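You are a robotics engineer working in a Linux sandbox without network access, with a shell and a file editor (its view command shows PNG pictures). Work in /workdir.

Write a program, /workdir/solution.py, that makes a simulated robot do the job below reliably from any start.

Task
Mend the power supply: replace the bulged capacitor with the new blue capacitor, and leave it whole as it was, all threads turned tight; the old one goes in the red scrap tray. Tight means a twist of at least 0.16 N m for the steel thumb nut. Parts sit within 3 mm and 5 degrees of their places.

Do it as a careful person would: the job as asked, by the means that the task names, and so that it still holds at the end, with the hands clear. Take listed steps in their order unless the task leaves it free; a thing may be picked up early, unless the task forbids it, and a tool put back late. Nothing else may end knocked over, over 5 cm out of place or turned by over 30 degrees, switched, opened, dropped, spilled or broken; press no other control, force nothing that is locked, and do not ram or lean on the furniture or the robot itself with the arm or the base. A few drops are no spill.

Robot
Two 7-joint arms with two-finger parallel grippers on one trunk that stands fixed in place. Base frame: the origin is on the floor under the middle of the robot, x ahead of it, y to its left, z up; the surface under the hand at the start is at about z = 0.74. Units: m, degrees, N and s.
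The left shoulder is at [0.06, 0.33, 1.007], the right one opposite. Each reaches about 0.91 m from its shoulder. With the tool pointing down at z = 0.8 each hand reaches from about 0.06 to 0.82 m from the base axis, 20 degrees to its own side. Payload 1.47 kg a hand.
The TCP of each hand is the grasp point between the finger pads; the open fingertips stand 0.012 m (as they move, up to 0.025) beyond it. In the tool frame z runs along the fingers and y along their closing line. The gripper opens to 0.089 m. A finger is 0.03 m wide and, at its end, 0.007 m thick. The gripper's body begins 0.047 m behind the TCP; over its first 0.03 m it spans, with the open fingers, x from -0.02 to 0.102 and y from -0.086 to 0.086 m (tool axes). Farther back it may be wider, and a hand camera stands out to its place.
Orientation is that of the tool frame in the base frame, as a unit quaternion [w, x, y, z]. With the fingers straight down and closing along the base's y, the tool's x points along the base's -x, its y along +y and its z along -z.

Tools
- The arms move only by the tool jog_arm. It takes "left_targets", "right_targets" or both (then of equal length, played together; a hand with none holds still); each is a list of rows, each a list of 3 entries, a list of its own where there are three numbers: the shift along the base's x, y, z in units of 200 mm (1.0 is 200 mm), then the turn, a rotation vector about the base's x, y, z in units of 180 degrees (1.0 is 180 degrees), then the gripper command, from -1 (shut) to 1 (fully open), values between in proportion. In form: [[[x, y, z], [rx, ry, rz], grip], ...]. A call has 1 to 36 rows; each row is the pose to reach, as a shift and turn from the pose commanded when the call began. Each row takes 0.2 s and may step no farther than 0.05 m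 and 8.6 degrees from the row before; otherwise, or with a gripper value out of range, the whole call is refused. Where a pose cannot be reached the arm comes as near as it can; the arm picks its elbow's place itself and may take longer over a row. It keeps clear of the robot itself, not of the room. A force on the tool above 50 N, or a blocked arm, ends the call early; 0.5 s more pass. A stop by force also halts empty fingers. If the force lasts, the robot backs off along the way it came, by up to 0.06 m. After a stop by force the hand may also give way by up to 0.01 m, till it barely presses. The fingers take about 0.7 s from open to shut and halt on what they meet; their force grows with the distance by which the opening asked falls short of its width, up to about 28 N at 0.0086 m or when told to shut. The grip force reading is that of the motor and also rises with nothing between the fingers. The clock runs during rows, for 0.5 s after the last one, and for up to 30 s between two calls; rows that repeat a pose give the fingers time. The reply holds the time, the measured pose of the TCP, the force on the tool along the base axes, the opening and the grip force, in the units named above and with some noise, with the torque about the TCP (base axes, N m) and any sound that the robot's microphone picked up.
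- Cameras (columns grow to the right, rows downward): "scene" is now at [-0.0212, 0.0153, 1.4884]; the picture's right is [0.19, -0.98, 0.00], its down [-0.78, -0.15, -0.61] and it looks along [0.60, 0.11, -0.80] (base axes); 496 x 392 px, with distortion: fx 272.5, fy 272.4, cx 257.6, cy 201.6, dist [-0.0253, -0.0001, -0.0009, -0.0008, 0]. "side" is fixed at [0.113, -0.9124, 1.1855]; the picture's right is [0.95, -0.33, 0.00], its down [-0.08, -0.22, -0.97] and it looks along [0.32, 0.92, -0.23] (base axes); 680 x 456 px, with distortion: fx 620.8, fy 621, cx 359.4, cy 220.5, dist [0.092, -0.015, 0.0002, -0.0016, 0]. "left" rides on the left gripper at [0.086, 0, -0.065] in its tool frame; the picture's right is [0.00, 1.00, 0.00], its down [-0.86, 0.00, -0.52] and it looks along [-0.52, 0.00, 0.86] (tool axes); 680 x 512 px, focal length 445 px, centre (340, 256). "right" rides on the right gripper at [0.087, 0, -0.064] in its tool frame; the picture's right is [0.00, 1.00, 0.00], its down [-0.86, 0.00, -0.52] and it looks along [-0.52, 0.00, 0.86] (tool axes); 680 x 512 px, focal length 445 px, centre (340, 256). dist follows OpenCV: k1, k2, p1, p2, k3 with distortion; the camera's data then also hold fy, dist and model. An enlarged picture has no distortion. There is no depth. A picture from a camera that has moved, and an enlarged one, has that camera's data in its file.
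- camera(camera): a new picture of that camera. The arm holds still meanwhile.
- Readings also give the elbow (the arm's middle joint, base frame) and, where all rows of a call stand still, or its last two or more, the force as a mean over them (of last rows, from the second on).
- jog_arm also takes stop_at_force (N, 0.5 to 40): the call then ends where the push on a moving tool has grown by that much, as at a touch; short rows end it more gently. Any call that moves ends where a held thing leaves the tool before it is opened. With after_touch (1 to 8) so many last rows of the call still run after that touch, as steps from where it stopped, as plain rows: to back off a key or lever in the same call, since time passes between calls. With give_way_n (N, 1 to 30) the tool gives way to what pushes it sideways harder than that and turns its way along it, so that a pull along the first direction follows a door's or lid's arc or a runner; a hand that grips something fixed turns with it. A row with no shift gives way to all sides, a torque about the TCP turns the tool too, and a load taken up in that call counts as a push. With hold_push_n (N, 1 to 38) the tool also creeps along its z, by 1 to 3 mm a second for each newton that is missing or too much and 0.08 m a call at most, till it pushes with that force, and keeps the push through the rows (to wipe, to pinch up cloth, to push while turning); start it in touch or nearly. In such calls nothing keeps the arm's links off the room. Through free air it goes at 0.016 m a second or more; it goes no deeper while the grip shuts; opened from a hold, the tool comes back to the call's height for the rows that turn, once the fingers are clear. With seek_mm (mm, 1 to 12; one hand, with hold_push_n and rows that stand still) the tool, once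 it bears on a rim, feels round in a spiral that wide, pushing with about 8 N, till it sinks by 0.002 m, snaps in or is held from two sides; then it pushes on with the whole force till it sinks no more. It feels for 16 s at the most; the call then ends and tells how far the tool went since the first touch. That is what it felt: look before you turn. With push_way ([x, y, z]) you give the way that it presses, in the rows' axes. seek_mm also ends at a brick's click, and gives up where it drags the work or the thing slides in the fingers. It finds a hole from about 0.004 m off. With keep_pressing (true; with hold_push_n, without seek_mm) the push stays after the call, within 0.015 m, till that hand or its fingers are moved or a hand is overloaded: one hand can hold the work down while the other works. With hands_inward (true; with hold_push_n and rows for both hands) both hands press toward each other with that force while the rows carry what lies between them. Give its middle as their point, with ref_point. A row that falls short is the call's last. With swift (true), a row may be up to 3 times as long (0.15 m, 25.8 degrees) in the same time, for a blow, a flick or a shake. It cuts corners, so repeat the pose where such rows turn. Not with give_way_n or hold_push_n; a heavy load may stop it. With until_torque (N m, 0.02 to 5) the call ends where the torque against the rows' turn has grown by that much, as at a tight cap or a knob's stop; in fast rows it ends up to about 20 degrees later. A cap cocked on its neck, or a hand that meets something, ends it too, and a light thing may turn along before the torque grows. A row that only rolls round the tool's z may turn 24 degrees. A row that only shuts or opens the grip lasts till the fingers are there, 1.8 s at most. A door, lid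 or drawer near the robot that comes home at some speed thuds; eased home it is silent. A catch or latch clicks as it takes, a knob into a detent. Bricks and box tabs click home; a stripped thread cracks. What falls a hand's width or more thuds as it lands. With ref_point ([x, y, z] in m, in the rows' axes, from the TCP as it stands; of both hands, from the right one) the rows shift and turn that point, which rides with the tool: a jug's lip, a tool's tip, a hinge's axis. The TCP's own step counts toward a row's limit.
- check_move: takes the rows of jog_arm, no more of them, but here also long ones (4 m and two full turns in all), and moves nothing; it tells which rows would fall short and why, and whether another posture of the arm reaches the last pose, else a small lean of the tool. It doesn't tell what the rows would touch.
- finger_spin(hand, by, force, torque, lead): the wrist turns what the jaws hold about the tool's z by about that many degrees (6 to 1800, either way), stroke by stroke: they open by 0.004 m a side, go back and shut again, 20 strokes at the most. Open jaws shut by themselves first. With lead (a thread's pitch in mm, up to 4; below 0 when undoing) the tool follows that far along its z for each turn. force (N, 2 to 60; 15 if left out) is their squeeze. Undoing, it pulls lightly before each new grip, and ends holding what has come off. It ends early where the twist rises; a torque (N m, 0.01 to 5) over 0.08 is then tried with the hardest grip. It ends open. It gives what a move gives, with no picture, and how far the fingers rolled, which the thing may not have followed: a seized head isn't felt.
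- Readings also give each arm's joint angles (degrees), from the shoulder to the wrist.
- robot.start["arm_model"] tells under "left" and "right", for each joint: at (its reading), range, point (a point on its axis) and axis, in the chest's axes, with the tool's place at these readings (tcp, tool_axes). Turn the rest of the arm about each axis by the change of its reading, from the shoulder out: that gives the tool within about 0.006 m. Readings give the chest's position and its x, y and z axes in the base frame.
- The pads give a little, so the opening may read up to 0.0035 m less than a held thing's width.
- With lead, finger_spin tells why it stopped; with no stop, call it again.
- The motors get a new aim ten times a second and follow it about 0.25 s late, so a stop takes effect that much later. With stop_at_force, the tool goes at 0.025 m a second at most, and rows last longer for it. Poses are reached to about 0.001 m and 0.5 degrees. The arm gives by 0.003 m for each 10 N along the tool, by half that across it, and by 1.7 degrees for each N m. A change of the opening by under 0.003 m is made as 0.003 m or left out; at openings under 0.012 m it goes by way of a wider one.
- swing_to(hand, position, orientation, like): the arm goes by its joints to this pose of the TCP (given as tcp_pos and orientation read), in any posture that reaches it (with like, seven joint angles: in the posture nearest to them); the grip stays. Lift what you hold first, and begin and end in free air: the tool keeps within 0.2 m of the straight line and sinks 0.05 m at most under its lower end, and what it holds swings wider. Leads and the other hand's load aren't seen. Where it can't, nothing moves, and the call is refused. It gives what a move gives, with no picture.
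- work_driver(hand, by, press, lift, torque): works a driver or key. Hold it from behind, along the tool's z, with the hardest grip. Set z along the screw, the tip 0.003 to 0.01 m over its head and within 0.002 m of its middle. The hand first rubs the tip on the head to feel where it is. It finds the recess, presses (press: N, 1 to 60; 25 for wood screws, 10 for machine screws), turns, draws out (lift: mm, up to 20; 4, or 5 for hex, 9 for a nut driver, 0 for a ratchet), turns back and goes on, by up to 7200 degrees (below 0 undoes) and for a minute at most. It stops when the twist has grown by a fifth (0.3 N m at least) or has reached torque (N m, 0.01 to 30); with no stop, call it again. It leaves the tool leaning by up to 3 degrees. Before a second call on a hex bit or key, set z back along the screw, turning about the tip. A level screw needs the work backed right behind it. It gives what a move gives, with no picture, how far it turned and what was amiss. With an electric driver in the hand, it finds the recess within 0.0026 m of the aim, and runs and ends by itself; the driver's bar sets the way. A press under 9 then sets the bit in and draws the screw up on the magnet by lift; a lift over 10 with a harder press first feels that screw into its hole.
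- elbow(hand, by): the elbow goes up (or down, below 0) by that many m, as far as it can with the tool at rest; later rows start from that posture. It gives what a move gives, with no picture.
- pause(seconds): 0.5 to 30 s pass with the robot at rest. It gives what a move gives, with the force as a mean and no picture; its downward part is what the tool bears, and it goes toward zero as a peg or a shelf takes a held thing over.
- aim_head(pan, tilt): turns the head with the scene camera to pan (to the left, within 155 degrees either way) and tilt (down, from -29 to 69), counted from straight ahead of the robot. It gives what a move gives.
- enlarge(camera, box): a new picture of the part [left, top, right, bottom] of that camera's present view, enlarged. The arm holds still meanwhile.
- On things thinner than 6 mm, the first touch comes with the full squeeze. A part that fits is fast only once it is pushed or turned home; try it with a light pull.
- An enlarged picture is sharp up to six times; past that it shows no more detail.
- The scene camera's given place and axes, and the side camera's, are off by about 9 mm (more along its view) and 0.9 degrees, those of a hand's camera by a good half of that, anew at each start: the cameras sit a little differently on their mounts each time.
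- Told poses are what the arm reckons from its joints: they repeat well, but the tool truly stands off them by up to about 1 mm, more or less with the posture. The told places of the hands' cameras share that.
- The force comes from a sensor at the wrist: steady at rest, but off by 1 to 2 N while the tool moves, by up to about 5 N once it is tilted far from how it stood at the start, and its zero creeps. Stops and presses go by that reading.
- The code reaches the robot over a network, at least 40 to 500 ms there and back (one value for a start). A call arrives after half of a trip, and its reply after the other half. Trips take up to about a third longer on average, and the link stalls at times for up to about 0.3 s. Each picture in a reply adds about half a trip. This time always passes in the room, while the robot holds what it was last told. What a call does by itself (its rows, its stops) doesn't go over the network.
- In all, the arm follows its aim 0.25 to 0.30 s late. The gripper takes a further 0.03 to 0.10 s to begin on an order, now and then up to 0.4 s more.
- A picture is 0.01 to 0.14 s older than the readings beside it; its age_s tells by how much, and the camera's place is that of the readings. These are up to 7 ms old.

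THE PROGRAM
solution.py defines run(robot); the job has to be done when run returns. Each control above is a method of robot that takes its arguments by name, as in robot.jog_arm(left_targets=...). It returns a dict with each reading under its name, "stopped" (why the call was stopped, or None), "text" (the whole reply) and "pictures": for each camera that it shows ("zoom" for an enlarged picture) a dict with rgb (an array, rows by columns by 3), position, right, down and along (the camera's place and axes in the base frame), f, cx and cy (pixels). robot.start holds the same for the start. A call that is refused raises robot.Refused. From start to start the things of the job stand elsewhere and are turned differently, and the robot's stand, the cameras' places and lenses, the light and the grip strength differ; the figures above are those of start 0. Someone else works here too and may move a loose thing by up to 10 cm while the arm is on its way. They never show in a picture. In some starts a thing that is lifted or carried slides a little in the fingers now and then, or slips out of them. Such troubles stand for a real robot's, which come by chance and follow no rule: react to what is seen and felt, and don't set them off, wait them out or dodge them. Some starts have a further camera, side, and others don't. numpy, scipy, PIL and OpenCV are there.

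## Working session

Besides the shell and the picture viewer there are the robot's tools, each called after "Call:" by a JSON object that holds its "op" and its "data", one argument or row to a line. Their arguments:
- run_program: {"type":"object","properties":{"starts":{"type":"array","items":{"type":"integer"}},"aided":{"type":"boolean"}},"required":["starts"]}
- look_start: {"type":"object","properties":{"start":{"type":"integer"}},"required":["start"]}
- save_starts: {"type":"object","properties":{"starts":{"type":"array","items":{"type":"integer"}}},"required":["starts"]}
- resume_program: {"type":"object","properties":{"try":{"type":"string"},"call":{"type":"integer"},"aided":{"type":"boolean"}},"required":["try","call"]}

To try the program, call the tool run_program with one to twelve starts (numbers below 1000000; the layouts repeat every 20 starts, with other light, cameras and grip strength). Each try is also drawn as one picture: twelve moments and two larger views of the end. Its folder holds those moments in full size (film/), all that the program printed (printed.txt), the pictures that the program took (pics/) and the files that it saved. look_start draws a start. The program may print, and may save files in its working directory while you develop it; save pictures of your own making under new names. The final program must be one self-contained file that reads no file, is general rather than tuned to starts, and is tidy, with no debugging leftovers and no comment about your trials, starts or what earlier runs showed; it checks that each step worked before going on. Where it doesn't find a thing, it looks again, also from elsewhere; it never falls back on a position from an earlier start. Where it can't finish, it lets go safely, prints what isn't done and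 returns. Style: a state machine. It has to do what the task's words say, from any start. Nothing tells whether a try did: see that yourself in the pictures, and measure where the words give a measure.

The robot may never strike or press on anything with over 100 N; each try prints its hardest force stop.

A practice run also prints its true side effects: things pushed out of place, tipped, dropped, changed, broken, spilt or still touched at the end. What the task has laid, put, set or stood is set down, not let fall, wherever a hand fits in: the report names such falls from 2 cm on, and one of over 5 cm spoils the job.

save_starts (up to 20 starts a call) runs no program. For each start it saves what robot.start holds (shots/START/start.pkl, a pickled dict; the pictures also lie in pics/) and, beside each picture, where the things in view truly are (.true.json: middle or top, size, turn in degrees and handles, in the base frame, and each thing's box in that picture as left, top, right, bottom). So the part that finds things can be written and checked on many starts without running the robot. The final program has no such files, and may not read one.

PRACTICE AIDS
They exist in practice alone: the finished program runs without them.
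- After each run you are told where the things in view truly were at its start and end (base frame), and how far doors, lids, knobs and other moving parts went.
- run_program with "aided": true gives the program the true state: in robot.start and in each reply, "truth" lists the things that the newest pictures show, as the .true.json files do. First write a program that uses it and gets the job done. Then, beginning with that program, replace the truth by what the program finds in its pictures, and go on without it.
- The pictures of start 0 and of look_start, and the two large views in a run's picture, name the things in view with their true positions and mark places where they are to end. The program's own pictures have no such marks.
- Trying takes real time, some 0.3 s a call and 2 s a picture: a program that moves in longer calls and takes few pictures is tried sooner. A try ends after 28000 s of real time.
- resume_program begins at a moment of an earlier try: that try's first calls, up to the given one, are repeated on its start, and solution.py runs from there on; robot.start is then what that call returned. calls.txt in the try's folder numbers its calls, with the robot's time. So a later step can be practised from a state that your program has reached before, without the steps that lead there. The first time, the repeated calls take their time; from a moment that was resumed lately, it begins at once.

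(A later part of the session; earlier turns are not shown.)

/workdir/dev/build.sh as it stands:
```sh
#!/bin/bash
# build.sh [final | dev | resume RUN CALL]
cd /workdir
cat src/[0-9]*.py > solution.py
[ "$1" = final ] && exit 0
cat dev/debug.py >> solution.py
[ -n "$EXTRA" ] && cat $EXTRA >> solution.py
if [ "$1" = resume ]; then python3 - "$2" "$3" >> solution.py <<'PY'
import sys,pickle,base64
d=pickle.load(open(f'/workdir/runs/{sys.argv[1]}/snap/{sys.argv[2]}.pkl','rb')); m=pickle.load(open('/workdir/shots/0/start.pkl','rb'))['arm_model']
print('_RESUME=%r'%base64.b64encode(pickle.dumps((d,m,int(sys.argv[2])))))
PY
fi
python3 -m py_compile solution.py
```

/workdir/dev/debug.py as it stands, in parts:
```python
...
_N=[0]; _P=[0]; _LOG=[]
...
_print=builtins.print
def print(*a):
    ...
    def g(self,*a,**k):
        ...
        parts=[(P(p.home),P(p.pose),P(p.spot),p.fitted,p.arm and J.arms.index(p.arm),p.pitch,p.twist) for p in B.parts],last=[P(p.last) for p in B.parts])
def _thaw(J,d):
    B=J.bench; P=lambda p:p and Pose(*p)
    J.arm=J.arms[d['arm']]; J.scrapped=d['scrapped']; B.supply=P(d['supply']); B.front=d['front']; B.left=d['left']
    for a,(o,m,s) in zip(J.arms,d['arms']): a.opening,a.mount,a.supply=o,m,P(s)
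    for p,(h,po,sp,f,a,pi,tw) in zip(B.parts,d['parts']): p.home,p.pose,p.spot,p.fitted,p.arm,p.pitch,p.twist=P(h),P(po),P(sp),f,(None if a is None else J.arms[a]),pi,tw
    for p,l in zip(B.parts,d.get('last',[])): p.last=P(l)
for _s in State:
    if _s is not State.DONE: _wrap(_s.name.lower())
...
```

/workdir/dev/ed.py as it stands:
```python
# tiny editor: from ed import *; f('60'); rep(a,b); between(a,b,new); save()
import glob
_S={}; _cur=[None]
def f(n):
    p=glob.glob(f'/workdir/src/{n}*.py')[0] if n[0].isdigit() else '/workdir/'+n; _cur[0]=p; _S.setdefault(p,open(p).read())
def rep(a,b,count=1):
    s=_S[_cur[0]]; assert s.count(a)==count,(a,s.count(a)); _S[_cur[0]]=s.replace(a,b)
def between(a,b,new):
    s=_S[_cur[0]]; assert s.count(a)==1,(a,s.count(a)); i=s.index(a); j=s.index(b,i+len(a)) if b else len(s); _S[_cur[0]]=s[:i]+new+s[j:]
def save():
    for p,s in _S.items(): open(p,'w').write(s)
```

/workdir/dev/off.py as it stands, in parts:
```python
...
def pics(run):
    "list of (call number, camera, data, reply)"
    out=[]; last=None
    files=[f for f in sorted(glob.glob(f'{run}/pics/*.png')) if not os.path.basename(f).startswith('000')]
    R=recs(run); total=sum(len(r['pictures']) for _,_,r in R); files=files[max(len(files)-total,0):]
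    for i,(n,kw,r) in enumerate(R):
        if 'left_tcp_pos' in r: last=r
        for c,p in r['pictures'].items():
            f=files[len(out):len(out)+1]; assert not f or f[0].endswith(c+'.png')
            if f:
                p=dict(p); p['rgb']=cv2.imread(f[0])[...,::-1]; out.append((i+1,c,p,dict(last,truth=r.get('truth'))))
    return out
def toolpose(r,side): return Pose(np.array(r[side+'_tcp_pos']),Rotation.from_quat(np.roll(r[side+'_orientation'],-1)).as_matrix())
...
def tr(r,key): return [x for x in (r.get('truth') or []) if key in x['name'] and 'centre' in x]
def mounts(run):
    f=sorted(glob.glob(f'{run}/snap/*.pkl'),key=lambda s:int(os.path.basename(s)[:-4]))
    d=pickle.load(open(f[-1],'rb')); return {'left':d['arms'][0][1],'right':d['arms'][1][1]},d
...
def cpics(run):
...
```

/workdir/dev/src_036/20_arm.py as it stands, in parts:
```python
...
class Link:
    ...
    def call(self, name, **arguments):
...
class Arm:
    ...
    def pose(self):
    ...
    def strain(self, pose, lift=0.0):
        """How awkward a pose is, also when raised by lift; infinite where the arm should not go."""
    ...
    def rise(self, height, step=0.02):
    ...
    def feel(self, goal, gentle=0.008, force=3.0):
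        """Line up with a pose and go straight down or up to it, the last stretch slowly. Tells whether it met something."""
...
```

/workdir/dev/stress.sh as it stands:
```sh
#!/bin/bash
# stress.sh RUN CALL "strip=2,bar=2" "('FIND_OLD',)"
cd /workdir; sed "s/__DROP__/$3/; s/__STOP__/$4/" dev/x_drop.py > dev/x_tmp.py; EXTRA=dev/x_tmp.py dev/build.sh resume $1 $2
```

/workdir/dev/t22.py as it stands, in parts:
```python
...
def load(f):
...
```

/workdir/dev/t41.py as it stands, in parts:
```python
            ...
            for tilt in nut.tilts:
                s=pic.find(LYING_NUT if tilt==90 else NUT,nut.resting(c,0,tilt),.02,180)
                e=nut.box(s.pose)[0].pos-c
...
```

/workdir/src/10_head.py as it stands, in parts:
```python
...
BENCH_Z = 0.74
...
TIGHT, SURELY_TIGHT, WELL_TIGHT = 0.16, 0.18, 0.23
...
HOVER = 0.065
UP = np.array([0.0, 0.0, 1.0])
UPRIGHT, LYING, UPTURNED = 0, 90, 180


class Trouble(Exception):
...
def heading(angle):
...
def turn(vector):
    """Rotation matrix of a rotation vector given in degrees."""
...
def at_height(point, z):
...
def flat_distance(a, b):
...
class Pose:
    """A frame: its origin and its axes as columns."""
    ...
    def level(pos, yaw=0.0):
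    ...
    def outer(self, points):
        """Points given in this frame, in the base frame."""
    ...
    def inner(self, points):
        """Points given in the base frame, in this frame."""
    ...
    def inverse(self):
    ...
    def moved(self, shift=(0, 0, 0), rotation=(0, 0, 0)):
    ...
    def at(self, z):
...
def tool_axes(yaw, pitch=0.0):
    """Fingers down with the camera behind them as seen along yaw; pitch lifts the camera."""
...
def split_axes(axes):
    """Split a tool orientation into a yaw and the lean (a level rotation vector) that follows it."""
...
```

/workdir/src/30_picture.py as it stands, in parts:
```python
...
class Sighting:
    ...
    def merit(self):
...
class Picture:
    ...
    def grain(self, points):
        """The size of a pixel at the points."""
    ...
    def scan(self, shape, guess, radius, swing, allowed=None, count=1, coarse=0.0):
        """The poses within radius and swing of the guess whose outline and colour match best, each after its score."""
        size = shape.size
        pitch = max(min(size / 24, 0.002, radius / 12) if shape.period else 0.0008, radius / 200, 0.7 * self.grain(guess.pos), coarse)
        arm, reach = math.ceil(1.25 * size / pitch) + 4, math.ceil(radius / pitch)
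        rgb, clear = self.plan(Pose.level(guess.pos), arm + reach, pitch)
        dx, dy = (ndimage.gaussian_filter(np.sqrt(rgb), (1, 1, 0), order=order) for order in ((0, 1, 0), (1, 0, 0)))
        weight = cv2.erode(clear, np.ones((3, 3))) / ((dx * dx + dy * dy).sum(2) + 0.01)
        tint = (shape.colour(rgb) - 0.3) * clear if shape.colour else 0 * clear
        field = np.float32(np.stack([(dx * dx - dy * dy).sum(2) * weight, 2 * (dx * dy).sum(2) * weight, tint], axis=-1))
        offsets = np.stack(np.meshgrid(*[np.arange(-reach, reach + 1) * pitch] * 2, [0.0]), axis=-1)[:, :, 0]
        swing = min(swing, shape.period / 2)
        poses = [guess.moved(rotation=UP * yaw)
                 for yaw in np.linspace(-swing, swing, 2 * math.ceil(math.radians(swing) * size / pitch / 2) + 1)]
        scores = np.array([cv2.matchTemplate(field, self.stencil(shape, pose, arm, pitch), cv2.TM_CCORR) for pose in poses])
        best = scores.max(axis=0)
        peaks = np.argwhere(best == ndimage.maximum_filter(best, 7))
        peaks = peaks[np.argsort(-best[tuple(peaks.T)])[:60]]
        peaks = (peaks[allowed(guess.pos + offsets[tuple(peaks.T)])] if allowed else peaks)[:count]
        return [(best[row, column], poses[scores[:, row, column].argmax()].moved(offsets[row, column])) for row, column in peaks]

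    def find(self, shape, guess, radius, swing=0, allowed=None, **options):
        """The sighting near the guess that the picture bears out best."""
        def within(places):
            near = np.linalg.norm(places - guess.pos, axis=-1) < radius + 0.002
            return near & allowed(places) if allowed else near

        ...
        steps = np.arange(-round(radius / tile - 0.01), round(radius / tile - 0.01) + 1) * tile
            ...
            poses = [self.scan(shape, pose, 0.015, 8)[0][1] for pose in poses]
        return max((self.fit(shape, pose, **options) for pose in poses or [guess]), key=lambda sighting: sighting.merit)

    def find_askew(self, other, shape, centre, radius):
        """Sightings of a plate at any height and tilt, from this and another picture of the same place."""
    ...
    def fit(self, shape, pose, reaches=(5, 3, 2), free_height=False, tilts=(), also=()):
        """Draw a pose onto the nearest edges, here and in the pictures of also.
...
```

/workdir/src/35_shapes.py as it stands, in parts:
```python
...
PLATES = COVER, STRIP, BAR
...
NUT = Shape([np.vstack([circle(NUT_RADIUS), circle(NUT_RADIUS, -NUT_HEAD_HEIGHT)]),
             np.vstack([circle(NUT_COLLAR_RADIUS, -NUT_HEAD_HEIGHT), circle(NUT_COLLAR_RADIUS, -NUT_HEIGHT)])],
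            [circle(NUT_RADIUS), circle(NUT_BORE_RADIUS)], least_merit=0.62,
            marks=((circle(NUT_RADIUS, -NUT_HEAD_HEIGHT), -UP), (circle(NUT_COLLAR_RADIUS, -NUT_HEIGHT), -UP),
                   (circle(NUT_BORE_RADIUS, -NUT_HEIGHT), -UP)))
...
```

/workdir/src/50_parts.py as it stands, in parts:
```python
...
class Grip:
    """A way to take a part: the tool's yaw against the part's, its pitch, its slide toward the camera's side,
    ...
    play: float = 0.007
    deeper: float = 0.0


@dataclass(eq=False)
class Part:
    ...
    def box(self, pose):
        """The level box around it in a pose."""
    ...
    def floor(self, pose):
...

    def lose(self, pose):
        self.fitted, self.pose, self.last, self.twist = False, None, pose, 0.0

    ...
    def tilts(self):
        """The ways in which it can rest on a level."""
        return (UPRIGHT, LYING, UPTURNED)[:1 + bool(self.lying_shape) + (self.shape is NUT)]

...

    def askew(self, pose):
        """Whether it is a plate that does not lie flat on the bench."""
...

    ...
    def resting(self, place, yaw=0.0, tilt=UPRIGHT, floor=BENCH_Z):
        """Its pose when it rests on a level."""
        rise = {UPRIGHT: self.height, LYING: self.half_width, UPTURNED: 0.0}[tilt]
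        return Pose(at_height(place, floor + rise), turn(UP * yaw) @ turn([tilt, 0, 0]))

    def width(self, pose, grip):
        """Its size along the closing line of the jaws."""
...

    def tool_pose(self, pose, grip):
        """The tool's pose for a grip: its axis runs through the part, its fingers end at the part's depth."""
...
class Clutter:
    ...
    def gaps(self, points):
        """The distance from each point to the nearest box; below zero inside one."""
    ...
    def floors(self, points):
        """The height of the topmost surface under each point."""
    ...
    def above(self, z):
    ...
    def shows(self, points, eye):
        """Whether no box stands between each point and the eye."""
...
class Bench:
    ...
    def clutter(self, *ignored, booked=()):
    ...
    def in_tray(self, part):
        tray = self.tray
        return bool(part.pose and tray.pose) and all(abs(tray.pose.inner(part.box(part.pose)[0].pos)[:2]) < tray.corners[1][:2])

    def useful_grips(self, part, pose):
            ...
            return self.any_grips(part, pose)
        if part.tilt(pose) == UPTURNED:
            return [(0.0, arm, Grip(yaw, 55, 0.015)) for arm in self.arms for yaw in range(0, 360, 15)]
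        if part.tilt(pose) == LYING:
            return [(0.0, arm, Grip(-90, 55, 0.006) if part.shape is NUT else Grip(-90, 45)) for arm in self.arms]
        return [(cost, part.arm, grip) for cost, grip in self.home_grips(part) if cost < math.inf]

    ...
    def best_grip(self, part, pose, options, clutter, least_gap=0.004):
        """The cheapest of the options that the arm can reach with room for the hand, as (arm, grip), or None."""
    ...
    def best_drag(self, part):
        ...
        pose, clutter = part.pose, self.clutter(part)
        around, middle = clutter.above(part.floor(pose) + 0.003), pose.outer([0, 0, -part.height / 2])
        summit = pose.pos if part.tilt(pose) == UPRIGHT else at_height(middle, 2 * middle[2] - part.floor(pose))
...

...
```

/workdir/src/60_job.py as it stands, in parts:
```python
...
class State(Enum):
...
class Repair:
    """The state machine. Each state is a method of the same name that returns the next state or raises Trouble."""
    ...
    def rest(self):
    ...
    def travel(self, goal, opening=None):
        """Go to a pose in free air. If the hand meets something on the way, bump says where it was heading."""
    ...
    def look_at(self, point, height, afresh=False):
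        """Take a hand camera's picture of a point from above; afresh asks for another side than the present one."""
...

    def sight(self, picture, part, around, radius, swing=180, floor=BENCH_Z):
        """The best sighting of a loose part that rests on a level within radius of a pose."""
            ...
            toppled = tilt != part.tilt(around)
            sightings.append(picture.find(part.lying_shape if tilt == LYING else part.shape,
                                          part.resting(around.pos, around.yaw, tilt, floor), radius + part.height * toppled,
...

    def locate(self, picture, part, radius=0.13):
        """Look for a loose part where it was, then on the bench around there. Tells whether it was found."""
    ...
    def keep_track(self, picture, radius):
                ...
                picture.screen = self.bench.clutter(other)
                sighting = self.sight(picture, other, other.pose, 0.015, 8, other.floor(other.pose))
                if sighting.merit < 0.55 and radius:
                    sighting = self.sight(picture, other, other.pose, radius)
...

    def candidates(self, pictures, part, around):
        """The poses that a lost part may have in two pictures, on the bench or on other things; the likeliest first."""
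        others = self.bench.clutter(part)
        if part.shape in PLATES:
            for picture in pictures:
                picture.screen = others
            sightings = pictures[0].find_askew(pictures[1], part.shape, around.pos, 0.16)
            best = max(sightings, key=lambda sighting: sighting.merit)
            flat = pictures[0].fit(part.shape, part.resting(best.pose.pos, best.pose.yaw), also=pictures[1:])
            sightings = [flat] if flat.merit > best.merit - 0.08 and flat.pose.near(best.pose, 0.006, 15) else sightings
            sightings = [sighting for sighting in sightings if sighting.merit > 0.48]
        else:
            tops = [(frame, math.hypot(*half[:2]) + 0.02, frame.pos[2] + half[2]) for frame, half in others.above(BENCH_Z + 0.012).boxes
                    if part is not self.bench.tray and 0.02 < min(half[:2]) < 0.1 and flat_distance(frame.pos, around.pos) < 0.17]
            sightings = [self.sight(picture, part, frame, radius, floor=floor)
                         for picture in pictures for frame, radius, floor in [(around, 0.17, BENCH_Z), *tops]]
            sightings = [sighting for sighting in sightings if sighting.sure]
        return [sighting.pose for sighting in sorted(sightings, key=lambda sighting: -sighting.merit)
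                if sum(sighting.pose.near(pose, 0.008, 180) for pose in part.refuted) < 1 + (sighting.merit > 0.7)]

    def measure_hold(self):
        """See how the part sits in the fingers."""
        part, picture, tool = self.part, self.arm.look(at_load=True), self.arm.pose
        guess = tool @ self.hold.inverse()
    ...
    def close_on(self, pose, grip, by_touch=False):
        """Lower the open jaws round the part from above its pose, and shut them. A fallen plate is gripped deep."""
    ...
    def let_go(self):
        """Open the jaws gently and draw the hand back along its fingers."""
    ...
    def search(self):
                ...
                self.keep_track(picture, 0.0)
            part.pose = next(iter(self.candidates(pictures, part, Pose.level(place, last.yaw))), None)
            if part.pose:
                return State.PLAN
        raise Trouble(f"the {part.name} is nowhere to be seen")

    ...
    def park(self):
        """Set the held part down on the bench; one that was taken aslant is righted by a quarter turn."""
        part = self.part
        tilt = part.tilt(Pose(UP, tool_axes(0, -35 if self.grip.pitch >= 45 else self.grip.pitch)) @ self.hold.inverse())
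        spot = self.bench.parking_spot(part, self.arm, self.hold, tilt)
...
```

```bash
cd /workdir && cat dev/t30.py; grep -c "== search" runs/03*/log.txt | grep -v ":0"; grep -h "== search" runs/034_start16/log.txt runs/034_start2/log.txt | head -20
```

```text
exec(open('/workdir/dev/off.py').read())
import re
res={}
for run in sorted(glob.glob('/workdir/runs/0[23]*_start*')):
    if not os.path.exists(run+'/log.txt') or not os.path.exists(run+'/rec.pkl'): continue
    try: o=offset(run)
    except Exception: continue
    if o: continue
    R=recs(run); k=int(run.split('start')[1])%20
    L=open(run+'/log.txt').read().split('\n')
    for i,l in enumerate(L):
        m=re.match(r'== put_on (\w+)',l)
        if not m: continue
        key={'clamp':'bar','insulating':'strip','cover':'cover'}[m.group(1)]
        calls=[x for x in L[i+1:i+12] if 'stop_at_force' in x]
        if not calls or any(x.startswith('==') for x in L[i+1:i+4]): continue
        n=int(calls[0].split()[0]); r=R[n-1][2]; t=tr(r,key)
        caps=[c for j in range(n,max(n-60,0),-1) for c in tr(R[j-1][2],'blue cap') if abs(c['centre'][2]-.811)<.002]
        S=tr(R[0][2],'cover') or tr(R[1][2],'cover')
        if not t or not S: continue
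        side='left' if ' l n=' in calls[0] else 'right'; T=toolpose(r,side)
        d=np.array(t[0]['centre'])-S[0]['centre']; d[2]=0
        e=(d@T.axes)[:2]*1000
        res.setdefault(key,[]).append(e); print(os.path.basename(run),key,side,e.round(1),round(wrap(t[0]['yaw']-S[0]['yaw'],180)))
for k,v in res.items(): print(k,np.mean(v,0),np.std(v,0),len(v))
runs/030_start0/log.txt:7
runs/031_start0/log.txt:14
runs/032_start10/log.txt:5
runs/032_start12/log.txt:3
runs/032_start6/log.txt:1
runs/032_start9/log.txt:3
runs/033_start6/log.txt:3
runs/033_start9/log.txt:1
runs/034_start16/log.txt:6
runs/034_start17/log.txt:1
runs/034_start18/log.txt:5
runs/034_start19/log.txt:1
runs/034_start6/log.txt:1
runs/037_start15/log.txt:3
== search left thumb nut (call 79, t=216)
== search left thumb nut (call 89, t=252)
== search left thumb nut (call 97, t=297)
== search left thumb nut (call 113, t=363)
== search left thumb nut (call 120, t=408)
== search left thumb nut (call 126, t=445)
```

```bash
cd /workdir && PYTHONPATH=dev python3 - <<'E'
from ed import *
f('10')
rep("""UPRIGHT, LYING, UPTURNED = 0, 90, 180
""","""UPRIGHT, LYING, UPTURNED = 0, 90, 180
LEANING = 45, 135
""")
save()
f('50')
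rep("""    the play of the open jaws, and how much deeper than usual the fingers go.\"\"\"""",
"""    the play of the open jaws, how much deeper than usual the fingers go, and by how much the part is then righted.\"\"\"""")
rep("    deeper: float = 0.0\n","    deeper: float = 0.0\n    righting: int = 0\n")
between("        \"\"\"The ways in which it can rest on a level.","    def askew(self","""        \"\"\"The angles at which its axis can come to rest.\"\"\"
        if self.shape is NUT:
            return UPRIGHT, LYING, UPTURNED, *LEANING
        return (UPRIGHT, LYING) if self.lying_shape else (UPRIGHT,)

    def tilt(self, pose):
        \"\"\"The nearest of these angles to a pose.\"\"\"
        return min(self.tilts, key=lambda tilt: abs(tilt - math.degrees(math.atan2(math.hypot(*pose.axes[:2, 2]), pose.axes[2, 2]))))

    def lies(self, pose):
        \"\"\"Whether it is a round thing that does not stand on an end.\"\"\"
        return UPRIGHT < self.tilt(pose) < UPTURNED

""")
between("        rise = {UPRIGHT: self.height","    def width(self","""        pose = Pose(at_height(place, 0.0), turn(UP * yaw) @ turn([tilt, 0, 0]))
        return pose.at(floor - self.floor(pose))

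""")
between("        if part.tilt(pose) == UPTURNED:\n            return","        return [(cost, part.arm","""        tilt = part.tilt(pose)
        if tilt == UPTURNED:
            grips = [Grip(yaw, 55, 0.015, righting=90) for yaw in range(0, 360, 15)]
        elif tilt in LEANING:
            grips = [Grip(-90, pitch, righting=45) for pitch in (20, 35)]
        else:
            grips = [Grip(-90, 55, 0.006, righting=90) if part.shape is NUT else Grip(-90, 45, righting=90)]
        if tilt != UPRIGHT:
            return [(0.0, arm, grip) for arm in self.arms for grip in grips]
""")
save()
f('60')
rep("tilt = part.tilt(Pose(UP, tool_axes(0, -35 if self.grip.pitch >= 45 else self.grip.pitch)) @ self.hold.inverse())",
    "tilt = part.tilt(Pose(UP, tool_axes(0, self.grip.pitch - self.grip.righting)) @ self.hold.inverse())")
rep("""bench; one that was taken aslant is righted by a quarter turn.""","""bench, righted as far as its grip allows.""")
rep("part.lying_shape if tilt == LYING else part.shape","part.lying_shape if tilt % 180 else part.shape")
save()
E
sed -i 's/if tilt==90 else NUT/if tilt%180 else NUT/; s/+(f" y={wrap(s.pose.yaw-t\[.yaw.\]):4.0f}" if tilt==90 else ..)/+(f" y={s.pose.yaw:4.0f}" if tilt%180 else "")/' dev/t41.py; python3 dev/t41.py runs/037_start15 runs/034_start16 | cut -c10-160 | head -50
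```

```text
15 226 d=0.18 seen=1.0 tilt=  0 | 0.95 e= 0.7 | 0.33 e= 2.4 y=  66 | 0.53 e= 1.9 | 0.68 e= 2.4 y= 100 | 0.51 e= 2.4 y= -80
15 227 d=0.18 seen=1.0 tilt=  0 | 0.95 e= 0.7 | 0.39 e= 1.8 y= -72 | 0.51 e= 1.9 | 0.65 e= 2.5 y=  92 | 0.37 e= 0.2 y=-179
15 239 d=0.35 seen=1.0 tilt= 90 | 0.74 e= 4.0 | 0.72 e= 0.2 y=  39 | 0.63 e= 0.8 | 0.65 e= 3.8 y= -65 | 0.62 e= 2.4 y= 105
15 241 d=0.35 seen=1.0 tilt= 90 | 0.66 e= 6.7 | 0.88 e= 4.5 y=  41 | 0.57 e= 5.7 | 0.69 e= 4.9 y= 119 | 0.63 e= 4.6 y= -65
15 242 d=0.35 seen=1.0 tilt= 90 | 0.63 e= 6.8 | 0.83 e= 0.2 y=  40 | 0.63 e= 5.8 | 0.61 e= 4.7 y= 112 | 0.59 e= 6.6 y= -57
15 244 d=0.20 seen=1.0 tilt= 90 | 0.49 e= 0.4 | 0.74 e= 0.1 y=  39 | 0.52 e= 0.6 | 0.49 e= 0.3 y= 156 | 0.49 e= 1.6 y= 126
15 246 d=0.65 seen=1.0 tilt=  0 | 0.20 e= 7.5 | 0.43 e=29.3 y=  87 | 0.17 e=17.5 | 0.65 e=24.3 y=   8 | 0.42 e=25.4 y=  61
15 246 d=0.35 seen=1.0 tilt= 90 | 0.54 e= 2.6 | 0.76 e= 0.3 y=  40 | 0.58 e= 2.0 | 0.59 e= 1.5 y=  96 | 0.56 e= 1.0 y=-154
15 248 d=0.35 seen=1.0 tilt= 90 | 0.66 e= 3.3 | 0.60 e= 2.0 y=  33 | 0.57 e= 5.2 | 0.70 e= 5.4 y= 119 | 0.63 e= 5.6 y= -60
15 250 d=0.17 seen=1.0 tilt= 90 | 0.45 e= 4.4 | 0.77 e= 0.7 y=  39 | 0.46 e= 2.4 | 0.46 e= 4.4 y=  73 | 0.43 e= 5.4 y=-120
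15 251 d=0.17 seen=1.0 tilt= 90 | 0.46 e= 5.4 | 0.76 e= 0.7 y=  39 | 0.49 e= 3.3 | 0.44 e= 2.1 y= 163 | 0.40 e= 5.0 y=-124
15 263 d=0.36 seen=1.0 tilt=180 | 0.85 e= 1.6 | 0.55 e= 2.9 y=-117 | 0.87 e= 0.4 | 0.60 e= 1.0 y=  67 | 0.65 e= 1.2 y=-130
15 265 d=0.36 seen=1.0 tilt=180 | 0.84 e= 2.1 | 0.58 e= 0.3 y= 154 | 0.87 e= 0.6 | 0.70 e= 0.9 y= 129 | 0.64 e= 0.4 y= -25
15 267 d=0.18 seen=1.0 tilt=180 | 0.76 e= 2.6 | 0.45 e= 3.5 y= -30 | 0.92 e= 0.9 | 0.56 e= 3.4 y= 142 | 0.47 e= 3.3 y= -35
15 268 d=0.18 seen=1.0 tilt=180 | 0.76 e= 2.5 | 0.46 e= 3.6 y= -30 | 0.92 e= 0.8 | 0.49 e= 3.5 y= 142 | 0.44 e= 0.9 y= -52
15 270 d=0.18 seen=1.0 tilt=180 | 0.79 e= 3.5 | 0.46 e= 2.9 y= -68 | 0.88 e= 1.0 | 0.54 e= 4.8 y= 129 | 0.50 e= 4.6 y= -32
16 81 d=0.37 seen=1.0 tilt= 50 | 0.61 e= 2.5 | 0.77 e= 4.1 y=-164 | 0.59 e= 4.7 | 0.84 e= 4.1 y= -64 | 0.62 e= 3.5 y= -15
16 83 d=0.39 seen=1.0 tilt= 50 | 0.65 e=11.8 | 0.57 e=13.5 y= 141 | 0.58 e=17.3 | 0.56 e=12.7 y= 138 | 0.62 e=21.0 y= -28
16 85 d=0.35 seen=1.0 tilt= 50 | 0.80 e=10.8 | 0.49 e=11.0 y= 137 | 0.62 e=10.5 | 0.55 e=10.6 y=  46 | 0.53 e=11.1 y=-165
16 87 d=0.34 seen=1.0 tilt= 50 | 0.76 e= 1.9 | 0.60 e= 6.3 y=  98 | 0.68 e= 2.4 | 0.75 e= 2.0 y= -69 | 0.65 e= 2.0 y= 110
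16 91 d=0.38 seen=1.0 tilt= 50 | 0.74 e=14.7 | 0.55 e=14.5 y=-126 | 0.49 e=17.4 | 0.68 e=16.4 y=  55 | 0.54 e=16.1 y=-179
16 93 d=0.42 seen=1.0 tilt= 50 | 0.57 e=16.4 | 0.58 e=28.8 y= 144 | 0.46 e=15.6 | 0.57 e=21.9 y= 143 | 0.43 e=12.3 y= -23
16 99 d=0.45 seen=1.0 tilt= 50 | 0.51 e= 7.4 | 0.68 e= 7.1 y=-161 | 0.59 e=10.9 | 0.61 e= 4.8 y=  -1 | 0.63 e= 9.4 y=-139
16 104 d=0.39 seen=0.8 tilt= 50 | 0.07 e= 1.8 | 0.27 e=23.8 y= 169 | 0.06 e= 5.1 | 0.22 e=23.5 y=  78 | 0.14 e=25.8 y=  86
16 115 d=0.42 seen=1.0 tilt= 50 | 0.48 e= 8.9 | 0.61 e=27.7 y= 125 | 0.44 e= 7.5 | 0.59 e=20.9 y= 138 | 0.42 e=13.6 y= -62
16 124 d=0.45 seen=1.0 tilt= 50 | 0.59 e= 6.8 | 0.50 e=12.6 y= 141 | 0.58 e= 2.0 | 0.51 e= 6.8 y= -80 | 0.66 e= 9.1 y= 103
16 128 d=0.48 seen=1.0 tilt= 50 | 0.58 e= 3.6 | 0.63 e= 7.1 y=-162 | 0.60 e= 2.1 | 0.82 e= 2.1 y= -69 | 0.72 e= 1.9 y= 110
16 130 d=0.46 seen=1.0 tilt= 50 | 0.57 e= 7.5 | 0.46 e=12.4 y= 141 | 0.53 e= 9.0 | 0.58 e= 1.0 y= -70 | 0.54 e= 3.1 y=  99
16 134 d=0.47 seen=1.0 tilt= 50 | 0.54 e=19.7 | 0.61 e=21.7 y= -34 | 0.38 e=11.9 | 0.50 e=24.5 y=  78 | 0.38 e=12.2 y=  91
16 136 d=0.42 seen=1.0 tilt= 50 | 0.61 e= 6.1 | 0.55 e= 4.0 y=  13 | 0.47 e= 6.0 | 0.61 e= 5.9 y=  58 | 0.61 e= 6.2 y= 112
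16 142 d=0.37 seen=1.0 tilt= 50 | 0.77 e=20.0 | 0.57 e= 6.3 y= 142 | 0.61 e=21.3 | 0.74 e=21.7 y=   4 | 0.66 e=20.9 y= -83
16 145 d=0.36 seen=1.0 tilt= 50 | 0.83 e=13.0 | 0.50 e=19.7 y=-140 | 0.67 e=12.2 | 0.51 e=12.3 y= -50 | 0.51 e=13.1 y=-166
16 147 d=0.31 seen=1.0 tilt= 50 | 0.48 e=18.4 | 0.55 e=19.7 y= 101 | 0.36 e=12.7 | 0.68 e=18.9 y=  67 | 0.49 e=14.1 y=  97
16 176 d=0.28 seen=1.0 tilt= 50 | 0.58 e= 7.3 | 0.64 e= 4.7 y=  22 | 0.63 e= 5.7 | 0.60 e= 2.4 y= -70 | 0.55 e= 4.3 y=-140
16 186 d=0.30 seen=1.0 tilt= 50 | 0.56 e=20.6 | 0.60 e= 7.8 y=-157 | 0.54 e=20.2 | 0.57 e= 4.0 y=  44 | 0.57 e= 3.6 y=-140
16 196 d=0.29 seen=1.0 tilt= 50 | 0.56 e= 7.0 | 0.61 e= 4.4 y=  21 | 0.51 e= 2.8 | 0.66 e= 4.2 y=  43 | 0.56 e= 7.2 y=-131
16 206 d=0.27 seen=1.0 tilt= 50 | 0.55 e= 4.6 | 0.64 e= 4.4 y=  22 | 0.58 e= 4.7 | 0.62 e= 2.3 y= -72 | 0.53 e= 7.0 y=-135
16 212 d=0.22 seen=1.0 tilt= 50 | 0.41 e= 4.8 | 0.52 e= 2.9 y= -33 | 0.44 e= 3.9 | 0.76 e= 3.0 y= -60 | 0.58 e= 3.3 y= 135
16 219 d=0.28 seen=1.0 tilt= 50 | 0.60 e= 4.4 | 0.48 e= 8.1 y= 158 | 0.51 e=22.2 | 0.68 e= 3.0 y= -46 | 0.51 e= 5.3 y=  52
16 221 d=0.19 seen=1.0 tilt= 50 | 0.71 e= 6.0 | 0.38 e= 6.3 y= 105 | 0.59 e= 4.1 | 0.66 e= 2.8 y= -77 | 0.58 e= 2.5 y= 121
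16 227 d=0.24 seen=1.0 tilt=  0 | 0.81 e= 1.1 | 0.50 e= 8.2 y=-158 | 0.55 e= 3.5 | 0.60 e= 2.4 y=  41 | 0.50 e= 2.4 y=-150
16 241 d=0.28 seen=1.0 tilt=  0 | 0.80 e= 1.1 | 0.47 e= 6.5 y=  40 | 0.53 e= 2.9 | 0.42 e= 3.7 y=   7 | 0.51 e= 8.6 y= -95
16 250 d=0.27 seen=1.0 tilt=  0 | 0.72 e= 1.0 | 0.44 e= 5.1 y=  22 | 0.50 e= 3.2 | 0.49 e= 2.3 y=  37 | 0.42 e= 2.4 y=-144
16 257 d=0.30 seen=1.0 tilt=  0 | 0.77 e= 1.2 | 0.51 e= 5.4 y=  24 | 0.51 e= 3.1 | 0.50 e= 4.1 y=  27 | 0.43 e= 1.9 y=-150
16 266 d=0.27 seen=1.0 tilt=  0 | 0.75 e= 1.1 | 0.50 e= 5.7 y=  24 | 0.52 e= 3.3 | 0.39 e= 4.3 y=  27 | 0.43 e= 2.3 y=-138
16 273 d=0.30 seen=1.0 tilt=  0 | 0.74 e= 1.0 | 0.49 e= 8.8 y=-168 | 0.51 e= 2.9 | 0.49 e= 3.9 y=  23 | 0.44 e= 6.9 y=-163
16 281 d=0.30 seen=1.0 tilt=  0 | 0.28 e=21.2 | 0.25 e=26.8 y=  50 | 0.14 e= 3.0 | 0.31 e=24.4 y=  44 | 0.20 e= 4.4 y=  93
16 288 d=0.29 seen=1.0 tilt=  0 | 0.80 e= 1.3 | 0.42 e= 8.3 y=-160 | 0.55 e= 3.2 | 0.50 e= 4.1 y=  20 | 0.46 e= 2.3 y=-149
16 291 d=0.18 seen=1.0 tilt=  0 | 0.97 e= 1.0 | 0.36 e= 0.5 y=-167 | 0.59 e= 2.7 | 0.49 e= 3.6 y=  22 | 0.50 e= 1.4 y=-157
16 332 d=0.31 seen=1.0 tilt=  0 | 0.31 e=14.6 | 0.35 e=19.0 y=  14 | 0.18 e= 6.9 | 0.38 e=24.3 y= 140 | 0.31 e=23.4 y=  96
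```

```bash
cd /workdir && PYTHONPATH=dev python3 - <<'E'
from ed import *
f('50')
rep("""    def lose(self, pose):""","""    def middle(self, pose):
        return pose.outer([0, 0, -self.height / 2])

    def lose(self, pose):""")
rep("around, middle = clutter.above(part.floor(pose) + 0.003), pose.outer([0, 0, -part.height / 2])","around, middle = clutter.above(part.floor(pose) + 0.003), part.middle(pose)")
rep("tray.pose.inner(part.box(part.pose)[0].pos)","tray.pose.inner(part.middle(part.pose))")
save()
f('60')
between("    def sight(self, picture","    def locate(self","""    def sightings(self, picture, part, around, radius, swing=180, floor=BENCH_Z):
        \"\"\"For each way of resting on a level, that of around first, the best sighting of a part within radius of there.\"\"\"
        others = self.bench.clutter(part)

        def possible(places):
            if floor > BENCH_Z + 0.01:
                return abs(others.floors(places) - floor) < 0.003
            if part.shape.size < 0.06:
                return others.shows(places, picture.eye) & (others.gaps(places - UP * 0.006) > -0.003)
            return others.gaps(places - UP * 0.002) > -0.015

        for tilt in sorted(part.tilts, key=lambda tilt: tilt != part.tilt(around)):
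            toppled = tilt != part.tilt(around)
            sighting = picture.find(part.lying_shape if tilt % 180 else part.shape, part.resting(around.pos, around.yaw, tilt, floor),
                                    radius + part.height * toppled, 180 if toppled else swing,
                                    possible if radius > 0.03 or toppled else None)
            beneath, ray = others.floors(part.middle(sighting.pose)) - floor, picture.eye - sighting.pose.pos
            raised = 0.002 < beneath < 0.008 and part is not self.bench.tray
            yield picture.fit(sighting.shape, sighting.pose.moved(ray * beneath / ray[2])) if raised else sighting

    def sight(self, picture, part, around, radius, swing=180, floor=BENCH_Z):
        \"\"\"The best sighting of a loose part near a pose. A nut looks much the same either way up, so it gets no benefit of doubt.\"\"\"
        sightings, doubt = self.sightings(picture, part, around, radius, swing, floor), 0.08 * (part.shape is not NUT)
        first = next(sightings)
        if radius < 0.03 and first.merit + 2 * doubt > 0.88:
            return first
        return max([first, *sightings], key=lambda sighting: sighting.merit + doubt * (sighting is first))

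""")
rep("""                sighting = self.sight(picture, other, other.pose, 0.015, 8, other.floor(other.pose))
""","""                sighting = next(self.sightings(picture, other, other.pose, 0.015, 8, other.floor(other.pose)))
""")
between("    def candidates(self","    def measure_hold","""    def candidates(self, pictures, part, around):
        \"\"\"The poses that a lost part may have in two pictures, on the bench or on other things, each after its merit.\"\"\"
        others = self.bench.clutter(part)
        for picture in pictures:
            picture.screen = others
        if part.shape in PLATES:
            sightings = pictures[0].find_askew(pictures[1], part.shape, around.pos, 0.16)
            best = max(sightings, key=lambda sighting: sighting.merit)
            flat = pictures[0].fit(part.shape, part.resting(best.pose.pos, best.pose.yaw), also=pictures[1:])
            sightings = [flat] if flat.merit > best.merit - 0.08 and flat.pose.near(best.pose, 0.006, 15) else sightings
            return [(sighting.merit, sighting.pose) for sighting in sightings if sighting.merit > 0.48]
        tops = [(frame, math.hypot(*half[:2]) + 0.02, frame.pos[2] + half[2]) for frame, half in others.above(BENCH_Z + 0.012).boxes
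                if part is not self.bench.tray and 0.02 < min(half[:2]) < 0.1 and flat_distance(frame.pos, around.pos) < 0.17
                and self.bench.supply.inner(frame.pos)[1] < 0.06]
        found = []
        for (picture, other), (frame, radius, floor) in itertools.product((pictures, pictures[::-1]), [(around, 0.17, BENCH_Z), *tops]):
            for sighting in self.sightings(picture, part, frame, radius, floor=floor):
                if sighting.sure:
                    second = other.find(sighting.shape, sighting.pose, 0.008, 6)
                    found.append((sighting.merit + (second.support - 0.66) * second.seen, sighting.pose))
        return [(merit, pose) for merit, pose in found if merit > part.shape.least_merit]

""")
rep("""            part.pose = next(iter(self.candidates(pictures, part, Pose.level(place, last.yaw))), None)
            if part.pose:
                return State.PLAN
""","""            for merit, pose in sorted(self.candidates(pictures, part, Pose.level(place, last.yaw)), key=lambda found: -found[0]):
                if sum(np.linalg.norm(part.middle(pose) - part.middle(other)) < 0.008 for other in part.refuted) < 1 + (merit > 0.7):
                    part.pose = pose
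                    return State.PLAN
""")
save()
E
cat > dev/t42.py <<'E'
# replay candidates() on look_round pairs: t42.py PART RUN...
import sys,re; sys.path.insert(0,'dev')
from off import *
D=open('/workdir/dev/debug.py').read(); exec(D[D.index('def _thaw'):D.index('for _s in State')])
class R: start=pickle.load(open('/workdir/shots/0/start.pkl','rb')); Refused=Exception
key=sys.argv[1]
for run in sys.argv[2:]:
    P=cpics(run); ns=[n for n in P if P[n][2] in('left','right') and abs(P[n][1][P[n][2]+'_tcp_pos'][2]-1.01)<.004]
    snaps=sorted(int(os.path.basename(s)[:-4]) for s in glob.glob(run+'/snap/*.pkl')); used=set()
    for a,b in zip(ns,ns[1:]):
        if b-a>4 or a in used or a<snaps[0]: continue
        used|={a,b}; J=Repair(R); _thaw(J,pickle.load(open(f'{run}/snap/{max(s for s in snaps if s<=a)}.pkl','rb')))
        pics_=[P[a][0],P[b][0]]; T=tr(P[a][1],key)+tr(P[b][1],key)
        place=np.mean([p.eye+p.axes[:,2]*(.77-p.eye[2])/p.axes[2,2] for p in pics_],0)
        tool=toolpose(P[a][1],P[a][2]); place=tool.pos+.036*heading(split_axes(tool.axes)[0])
        parts=[p for p in J.bench.parts if key.split()[0] in p.name.replace('new','blue')]
        part=min(parts,key=lambda p:(p.pose is not None or p.fitted, flat_distance(p.pose.pos,place) if p.pose else 9))
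        part.pose=None; part.fitted=False; t0=time.time()
        C=sorted(J.candidates(pics_,part,Pose.level(place)),key=lambda c:-c[0])
        def err(p): return min([(np.linalg.norm(part.middle(p)-t['centre']),t['tilt']) for t in T],default=(9,0))
        near=sorted({(round(flat_distance(t['centre'],place),2),t['tilt']) for t in T})[:1]
        print(run[5:],a,b,near,f'{time.time()-t0:.0f}s',' '.join(f"{m:.2f}/{part.tilt(p)}{'*' if err(p)[0]<.008 else f'@{part.floor(p):.2f}'}" for m,p in C[:7]),flush=True)
E
timeout 560 python3 dev/t42.py nut runs/034_start16 runs/037_start15 > dev/o1.txt & timeout 560 python3 dev/t42.py nut runs/034_start18 runs/034_start6 runs/034_start17 runs/034_start19 runs/032_start10 > dev/o2.txt; wait; cat dev/o1.txt dev/o2.txt
```

```text
034_start16 81 83 [(0.08, 50)] 59s 0.78/45* 0.63/180@0.74
034_start16 85 87 [(0.04, 50)] 57s 0.83/180@0.74 0.78/45* 0.75/0* 0.73/45* 0.65/180* 0.63/135*
034_start16 91 93 [(0.15, 0)] 58s 
034_start16 99 101 [(0.1, 0)] 66s 0.62/0@0.74
034_start16 115 117 [(0.15, 0)] 57s 
034_start16 122 124 [(0.06, 0)] 67s 
034_start16 128 130 [(0.1, 0)] 19s 0.68/90@0.74
034_start16 132 134 [(0.1, 0)] 19s 
034_start16 136 138 [(0.12, 0)] 52s 0.69/0@0.74 0.65/45@0.79
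034_start16 142 145 [(0.05, 50)] 52s 0.79/0* 0.73/180*
037_start15 239 241 [(0.01, 90)] 18s 0.94/90* 0.91/90* 0.76/0* 0.75/0@0.74 0.75/45*
037_start15 242 246 [(0.01, 90)] 20s 0.91/90*
034_start18 221 224 [(0.08, 0)] 25s 0.85/0* 0.83/0* 0.72/45@0.74 0.65/180@0.74
034_start18 226 229 [(0.12, 0)] 23s 0.73/0* 0.73/0* 0.63/180@0.74
034_start18 239 241 [(0.03, 0)] 24s 1.07/0* 1.07/0*
034_start18 249 251 [(0.07, 0)] 41s 1.10/0* 1.10/0*
034_start18 262 264 [(0.07, 0)] 24s 1.12/0* 1.12/0* 0.66/45*
034_start6 196 200 [(0.1, 0)] 21s 1.02/0* 1.02/0*
034_start17 154 157 [(0.1, 0)] 13s 1.04/0* 1.03/0* 0.78/45@0.74
034_start17 220 224 [(0.29, 0)] 29s 
034_start17 227 229 [(0.1, 0)] 24s 1.16/0* 1.16/0* 0.66/180* 0.65/180*
034_start19 313 316 [(0.21, 0)] 38s 
032_start10 57 61 [(0.11, 0)] 55s 0.71/180* 0.64/45* 0.62/90*
032_start10 63 66 [(0.11, 0)] 55s 0.71/45@0.74
032_start10 131 133 [(0.21, 0)] 19s 
032_start10 259 261 [(0.16, 0)] 11s 0.90/0* 0.65/180*
032_start10 292 295 [(0.19, 0)] 34s 
032_start10 298 300 [(0.24, 0)] 38s 
032_start10 373 377 [(0.0, 0)] 11s 0.95/0* 0.85/0@0.74 0.66/45* 0.65/45@0.74
032_start10 382 385 [(0.0, 0)] 10s 0.98/0* 0.98/0* 0.62/45*
```

```bash
cd /workdir && PYTHONPATH=dev python3 - <<'E'
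from ed import *
f('30')
rep("""        pitch = max(min(size / 24, 0.002, radius / 12) if shape.period else 0.0008, radius / 200, 0.7 * self.grain(guess.pos), coarse)
""","""        pitch = min(max(size / 24, min(radius / 50, 0.0014)), 0.002, radius / 12) if shape.period else 0.0008
        pitch = max(pitch, radius / 200, 0.7 * self.grain(guess.pos), coarse)
""")
save()
f('60')
rep("if merit > part.shape.least_merit]","if merit > part.shape.least_merit + 0.05]")
save()
E
timeout 560 python3 dev/t42.py nut runs/034_start16 runs/037_start15 > dev/o1.txt & (timeout 280 python3 dev/t42.py nut runs/034_start18 runs/032_start10;  timeout 280 python3 dev/t42.py blue runs/034_start16 runs/034_start18 )> dev/o2.txt; wait; cat dev/o1.txt dev/o2.txt
```

```text
034_start16 81 83 [(0.08, 50)] 25s 0.77/45*
034_start16 85 87 [(0.04, 50)] 25s 0.83/180@0.74 0.77/45* 0.75/45@0.74 0.75/0*
034_start16 91 93 [(0.15, 0)] 27s 
034_start16 99 101 [(0.1, 0)] 32s 
034_start16 115 117 [(0.15, 0)] 27s 0.68/135@0.79
034_start16 122 124 [(0.06, 0)] 33s 
034_start16 128 130 [(0.1, 0)] 13s 0.71/90@0.74
034_start16 132 134 [(0.1, 0)] 13s 0.67/45@0.74
034_start16 136 138 [(0.12, 0)] 29s 0.69/0@0.74
034_start16 142 145 [(0.05, 50)] 28s 0.79/0* 0.73/180*
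037_start15 239 241 [(0.01, 90)] 14s 0.78/90* 0.76/0* 0.75/0@0.74 0.69/135*
037_start15 242 246 [(0.01, 90)] 13s 0.91/90*
037_start15 263 265 [(0.0, 180)] 12s 1.08/180* 1.08/180* 1.03/0* 1.02/0*
034_start18 221 224 [(0.08, 0)] 15s 0.85/0* 0.83/0* 0.73/45@0.74
034_start18 226 229 [(0.12, 0)] 15s 0.73/0* 0.73/0*
034_start18 239 241 [(0.03, 0)] 15s 1.07/0* 1.07/0*
034_start18 249 251 [(0.07, 0)] 21s 1.10/0* 1.10/0*
034_start18 262 264 [(0.07, 0)] 17s 1.12/0* 1.12/0* 0.76/45@0.74
032_start10 57 61 [(0.11, 0)] 22s 0.71/180*
032_start10 63 66 [(0.11, 0)] 26s 
032_start10 131 133 [(0.21, 0)] 13s 
032_start10 259 261 [(0.16, 0)] 8s 0.90/0*
032_start10 292 295 [(0.19, 0)] 19s 
032_start10 298 300 [(0.24, 0)] 22s 
032_start10 373 377 [(0.0, 0)] 10s 0.95/0* 0.85/0@0.74
032_start10 382 385 [(0.0, 0)] 9s 0.98/0* 0.98/0* 0.69/45@0.74
034_start16 81 83 [(0.07, 0)] 13s 0.73/0* 0.72/0*
034_start16 85 87 [(0.05, 0)] 13s 0.97/0* 0.97/0*
034_start16 91 93 [(0.16, 0)] 15s 0.84/0* 0.84/0*
034_start16 99 101 [(0.2, 0)] 17s 
034_start16 115 117 [(0.18, 0)] 13s 
034_start16 122 124 [(0.19, 0)] 15s 
034_start16 128 130 [(0.22, 0)] 5s 
034_start16 132 134 [(0.23, 0)] 5s 
034_start16 136 138 [(0.2, 0)] 13s 
034_start16 142 145 [(0.04, 0)] 14s 1.04/0* 1.04/0*
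034_start18 221 224 [(0.04, 0)] 8s 
034_start18 226 229 [(0.01, 0)] 8s 
034_start18 239 241 [(0.08, 0)] 7s 
034_start18 249 251 [(0.09, 0)] 10s 0.80/0@0.74 0.77/0@0.74
034_start18 262 264 [(0.09, 0)] 8s 0.66/0@0.74
```

```bash
cd /workdir && PYTHONPATH=dev python3 - <<'E'
from ed import *
f('30')
rep("""        return max((self.fit(shape, pose, **options) for pose in poses or [guess]), key=lambda sighting: sighting.merit)
""","""        sightings = [self.fit(shape, pose, **options) for pose in poses or [guess]]
        return max((replace(sighting, support=0.0) if allowed and not allowed(sighting.pose.pos[None])[0] else sighting
                    for sighting in sightings), key=lambda sighting: sighting.merit)
""")
save()
E
cat > dev/x_flip.py <<'E'

# test: turn a parked nut upside down by two quarter turns, then let the program deal with it
_plan0=Repair.plan; _S={'n':0}
def _tilt(J,nut):
    t=[x for x in J.link.call('camera',camera=J.arm.side).get('truth',[]) if 'nut' in x['name']]
    t=min(t,key=lambda x:flat_distance(x['centre'],nut.pose.pos)) if t else None
    _print(_N[0],'NUT',t and (t['centre'],t['yaw'],t['tilt']),nut.middle(nut.pose),nut.tilt(nut.pose)); return t and t['tilt']
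def _plan(J):
    s=_plan0(J); nut=J.part; B=J.bench
    if s is State.FETCH and nut in B.nuts and nut.pose and not _S.get('done'):
        J.locate(J.look_at(nut.pose.pos,BENCH_Z+.1),nut)
        if _tilt(J,nut)>150 or _S['n']>=4: _S['done']=True; return s
        _S['n']+=1; arm=J.arm
        G=[Grip(90,55,.006)] if nut.lies(nut.pose) else [Grip(y,55,.015) for y in range(0,360,10)]
        opts=[(random.random()+3*(arm.strain(Pose(nut.pose.pos+UP*.03,tool_axes(nut.pose.yaw+g.yaw,-35)))>.5),arm,g) for g in G]
        arm,grip=B.best_grip(nut,nut.pose,opts,B.clutter(nut))
        J.travel(nut.tool_pose(nut.pose,grip).moved(UP*HOVER),.037); J.close_on(nut.pose,grip); arm.rise(.03)
        y=nut.pose.yaw+grip.yaw; tip=arm.aim.outer([0,0,.022]); A=tool_axes(y,-35)
        J.travel(Pose(tip-A[:,2]*.022,A)); arm.feel(arm.aim.moved(-UP*.05),gentle=.04); p=arm.pose@J.hold.inverse(); J.let_go()
        nut.pose=nut.resting(p.pos); nut.spot=None
        return State.PLAN
    if s is State.FETCH and nut in B.nuts and nut.pose: _tilt(J,nut)
    return State.DONE if _S.get('done') and any(n.twist>TIGHT for n in B.nuts) else s
import random
Repair.plan=_plan; Repair.MOST_VISITS=30
E
EXTRA=dev/x_flip.py dev/build.sh resume 034_start15 223
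```

```text
(no output)
```

Call:
{"op": "resume_program", "data": {
  "try": "034_start15",
  "call": 223,
  "aided": true
}}

```text
start 15: the program ran to its end; ended at 826 s after 110 calls; force stops 0; side effects: none; picture: runs/038_start15/film.png
truly, at the start (base frame, m): green capacitor cover middle [0.595, 0.015, 0.821], turned -90.0 degrees; blue capacitor middle [0.689, -0.178, 0.753], turned 42.0 degrees; steel thumb nut middle [0.595, 0.097, 0.858], turned -90.0 degrees; steel thumb nut middle [0.595, -0.067, 0.858], turned -90.0 degrees; red scrap tray top [0.431, 0.029, 0.744], turned -114.0 degrees; red scrap tray middle [0.431, 0.029, 0.754], turned -114.0 degrees; small plywood block middle [0.6, -0.19, 0.749], turned -90.0 degrees; power supply chassis middle [0.64, 0.015, 0.8], turned -90.0 degrees
truly, at the end (base frame, m): red insulating strip middle [0.595, 0.015, 0.846], turned -90.0 degrees; green capacitor cover middle [0.595, 0.014, 0.821], turned -90.0 degrees; steel thumb nut middle [0.594, 0.193, 0.747], turned 74.0 degrees; steel thumb nut middle [0.595, -0.067, 0.858], turned -177.0 degrees; bulged capacitor middle [0.431, 0.028, 0.771], turned -100.0 degrees; red scrap tray top [0.431, 0.028, 0.744], turned -114.0 degrees; power supply chassis middle [0.64, 0.015, 0.8], turned -90.0 degrees; small plywood block middle [0.6, -0.19, 0.749], turned -90.0 degrees; red scrap tray middle [0.431, 0.028, 0.754], turned -114.0 degrees; power supply leaflet middle [0.896, -0.078, 0.873], turned -78.0 degrees
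227 NUT ([0.52, -0.244, 0.747], 40.0, 0) [ 0.52   -0.2433  0.747 ] 0
240 NUT ([0.517, -0.237, 0.752], 67.0, 90) [ 0.5174 -0.2366  0.7518] 90
252 NUT ([0.519, -0.236, 0.747], 113.0, 180) [ 0.5195 -0.2355  0.747 ] 180
265 NUT ([0.502, -0.221, 0.752], 73.0, 90) [ 0.5013 -0.2208  0.7518] 90
278 NUT ([0.52, -0.244, 0.747], 16.0, 0) [ 0.5196 -0.2439  0.747 ] 0
333 NUT ([0.594, 0.193, 0.747], 74.0, 0) [0.5941 0.1937 0.747 ] 0
```

```bash
cd /workdir && dev/stress.sh 034_start15 45 "nut=5" "('LIFT_OFF',)"
```

```text
(no output)
```

Call:
{"op": "resume_program", "data": {
  "try": "034_start15",
  "call": 45,
  "aided": true
}}

```text
start 15: the program ran to its end; ended at 616 s after 193 calls; force stops 0; side effects: none; picture: runs/039_start15/film.png
truly, at the start (base frame, m): green capacitor cover middle [0.595, 0.015, 0.821], turned -90.0 degrees; blue capacitor middle [0.689, -0.178, 0.753], turned 42.0 degrees; steel thumb nut middle [0.595, 0.097, 0.858], turned -90.0 degrees; steel thumb nut middle [0.595, -0.067, 0.858], turned -90.0 degrees; red scrap tray top [0.431, 0.029, 0.744], turned -114.0 degrees; red scrap tray middle [0.431, 0.029, 0.754], turned -114.0 degrees; small plywood block middle [0.6, -0.19, 0.749], turned -90.0 degrees; power supply chassis middle [0.64, 0.015, 0.8], turned -90.0 degrees
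truly, at the end (base frame, m): red insulating strip middle [0.595, 0.015, 0.846], turned -90.0 degrees; green capacitor cover middle [0.595, 0.015, 0.821], turned -90.0 degrees; blue capacitor middle [0.595, 0.015, 0.81], turned -90.0 degrees; steel thumb nut middle [0.598, 0.19, 0.747], turned 87.0 degrees; steel thumb nut middle [0.563, -0.139, 0.747], turned 61.0 degrees; bulged capacitor middle [0.432, 0.028, 0.771], turned -100.0 degrees; red scrap tray top [0.431, 0.028, 0.744], turned -114.0 degrees; power supply chassis middle [0.64, 0.015, 0.8], turned -90.0 degrees; red scrap tray middle [0.431, 0.028, 0.754], turned -114.0 degrees; small plywood block middle [0.6, -0.19, 0.749], turned -90.0 degrees; power supply leaflet middle [0.896, -0.078, 0.873], turned -78.0 degrees
73 DROP left thumb nut (array([-0.175,  0.003,  0.747]), 177, 0)
73 park: 
111 DROP right thumb nut (array([ 0.154, -0.032,  0.747]), 151, 0)
111 park:
```

```bash
cd /workdir && dev/stress.sh 034_start15 223 "nut=7" "('NUTS','INSPECT')"
```

```text
(no output)
```

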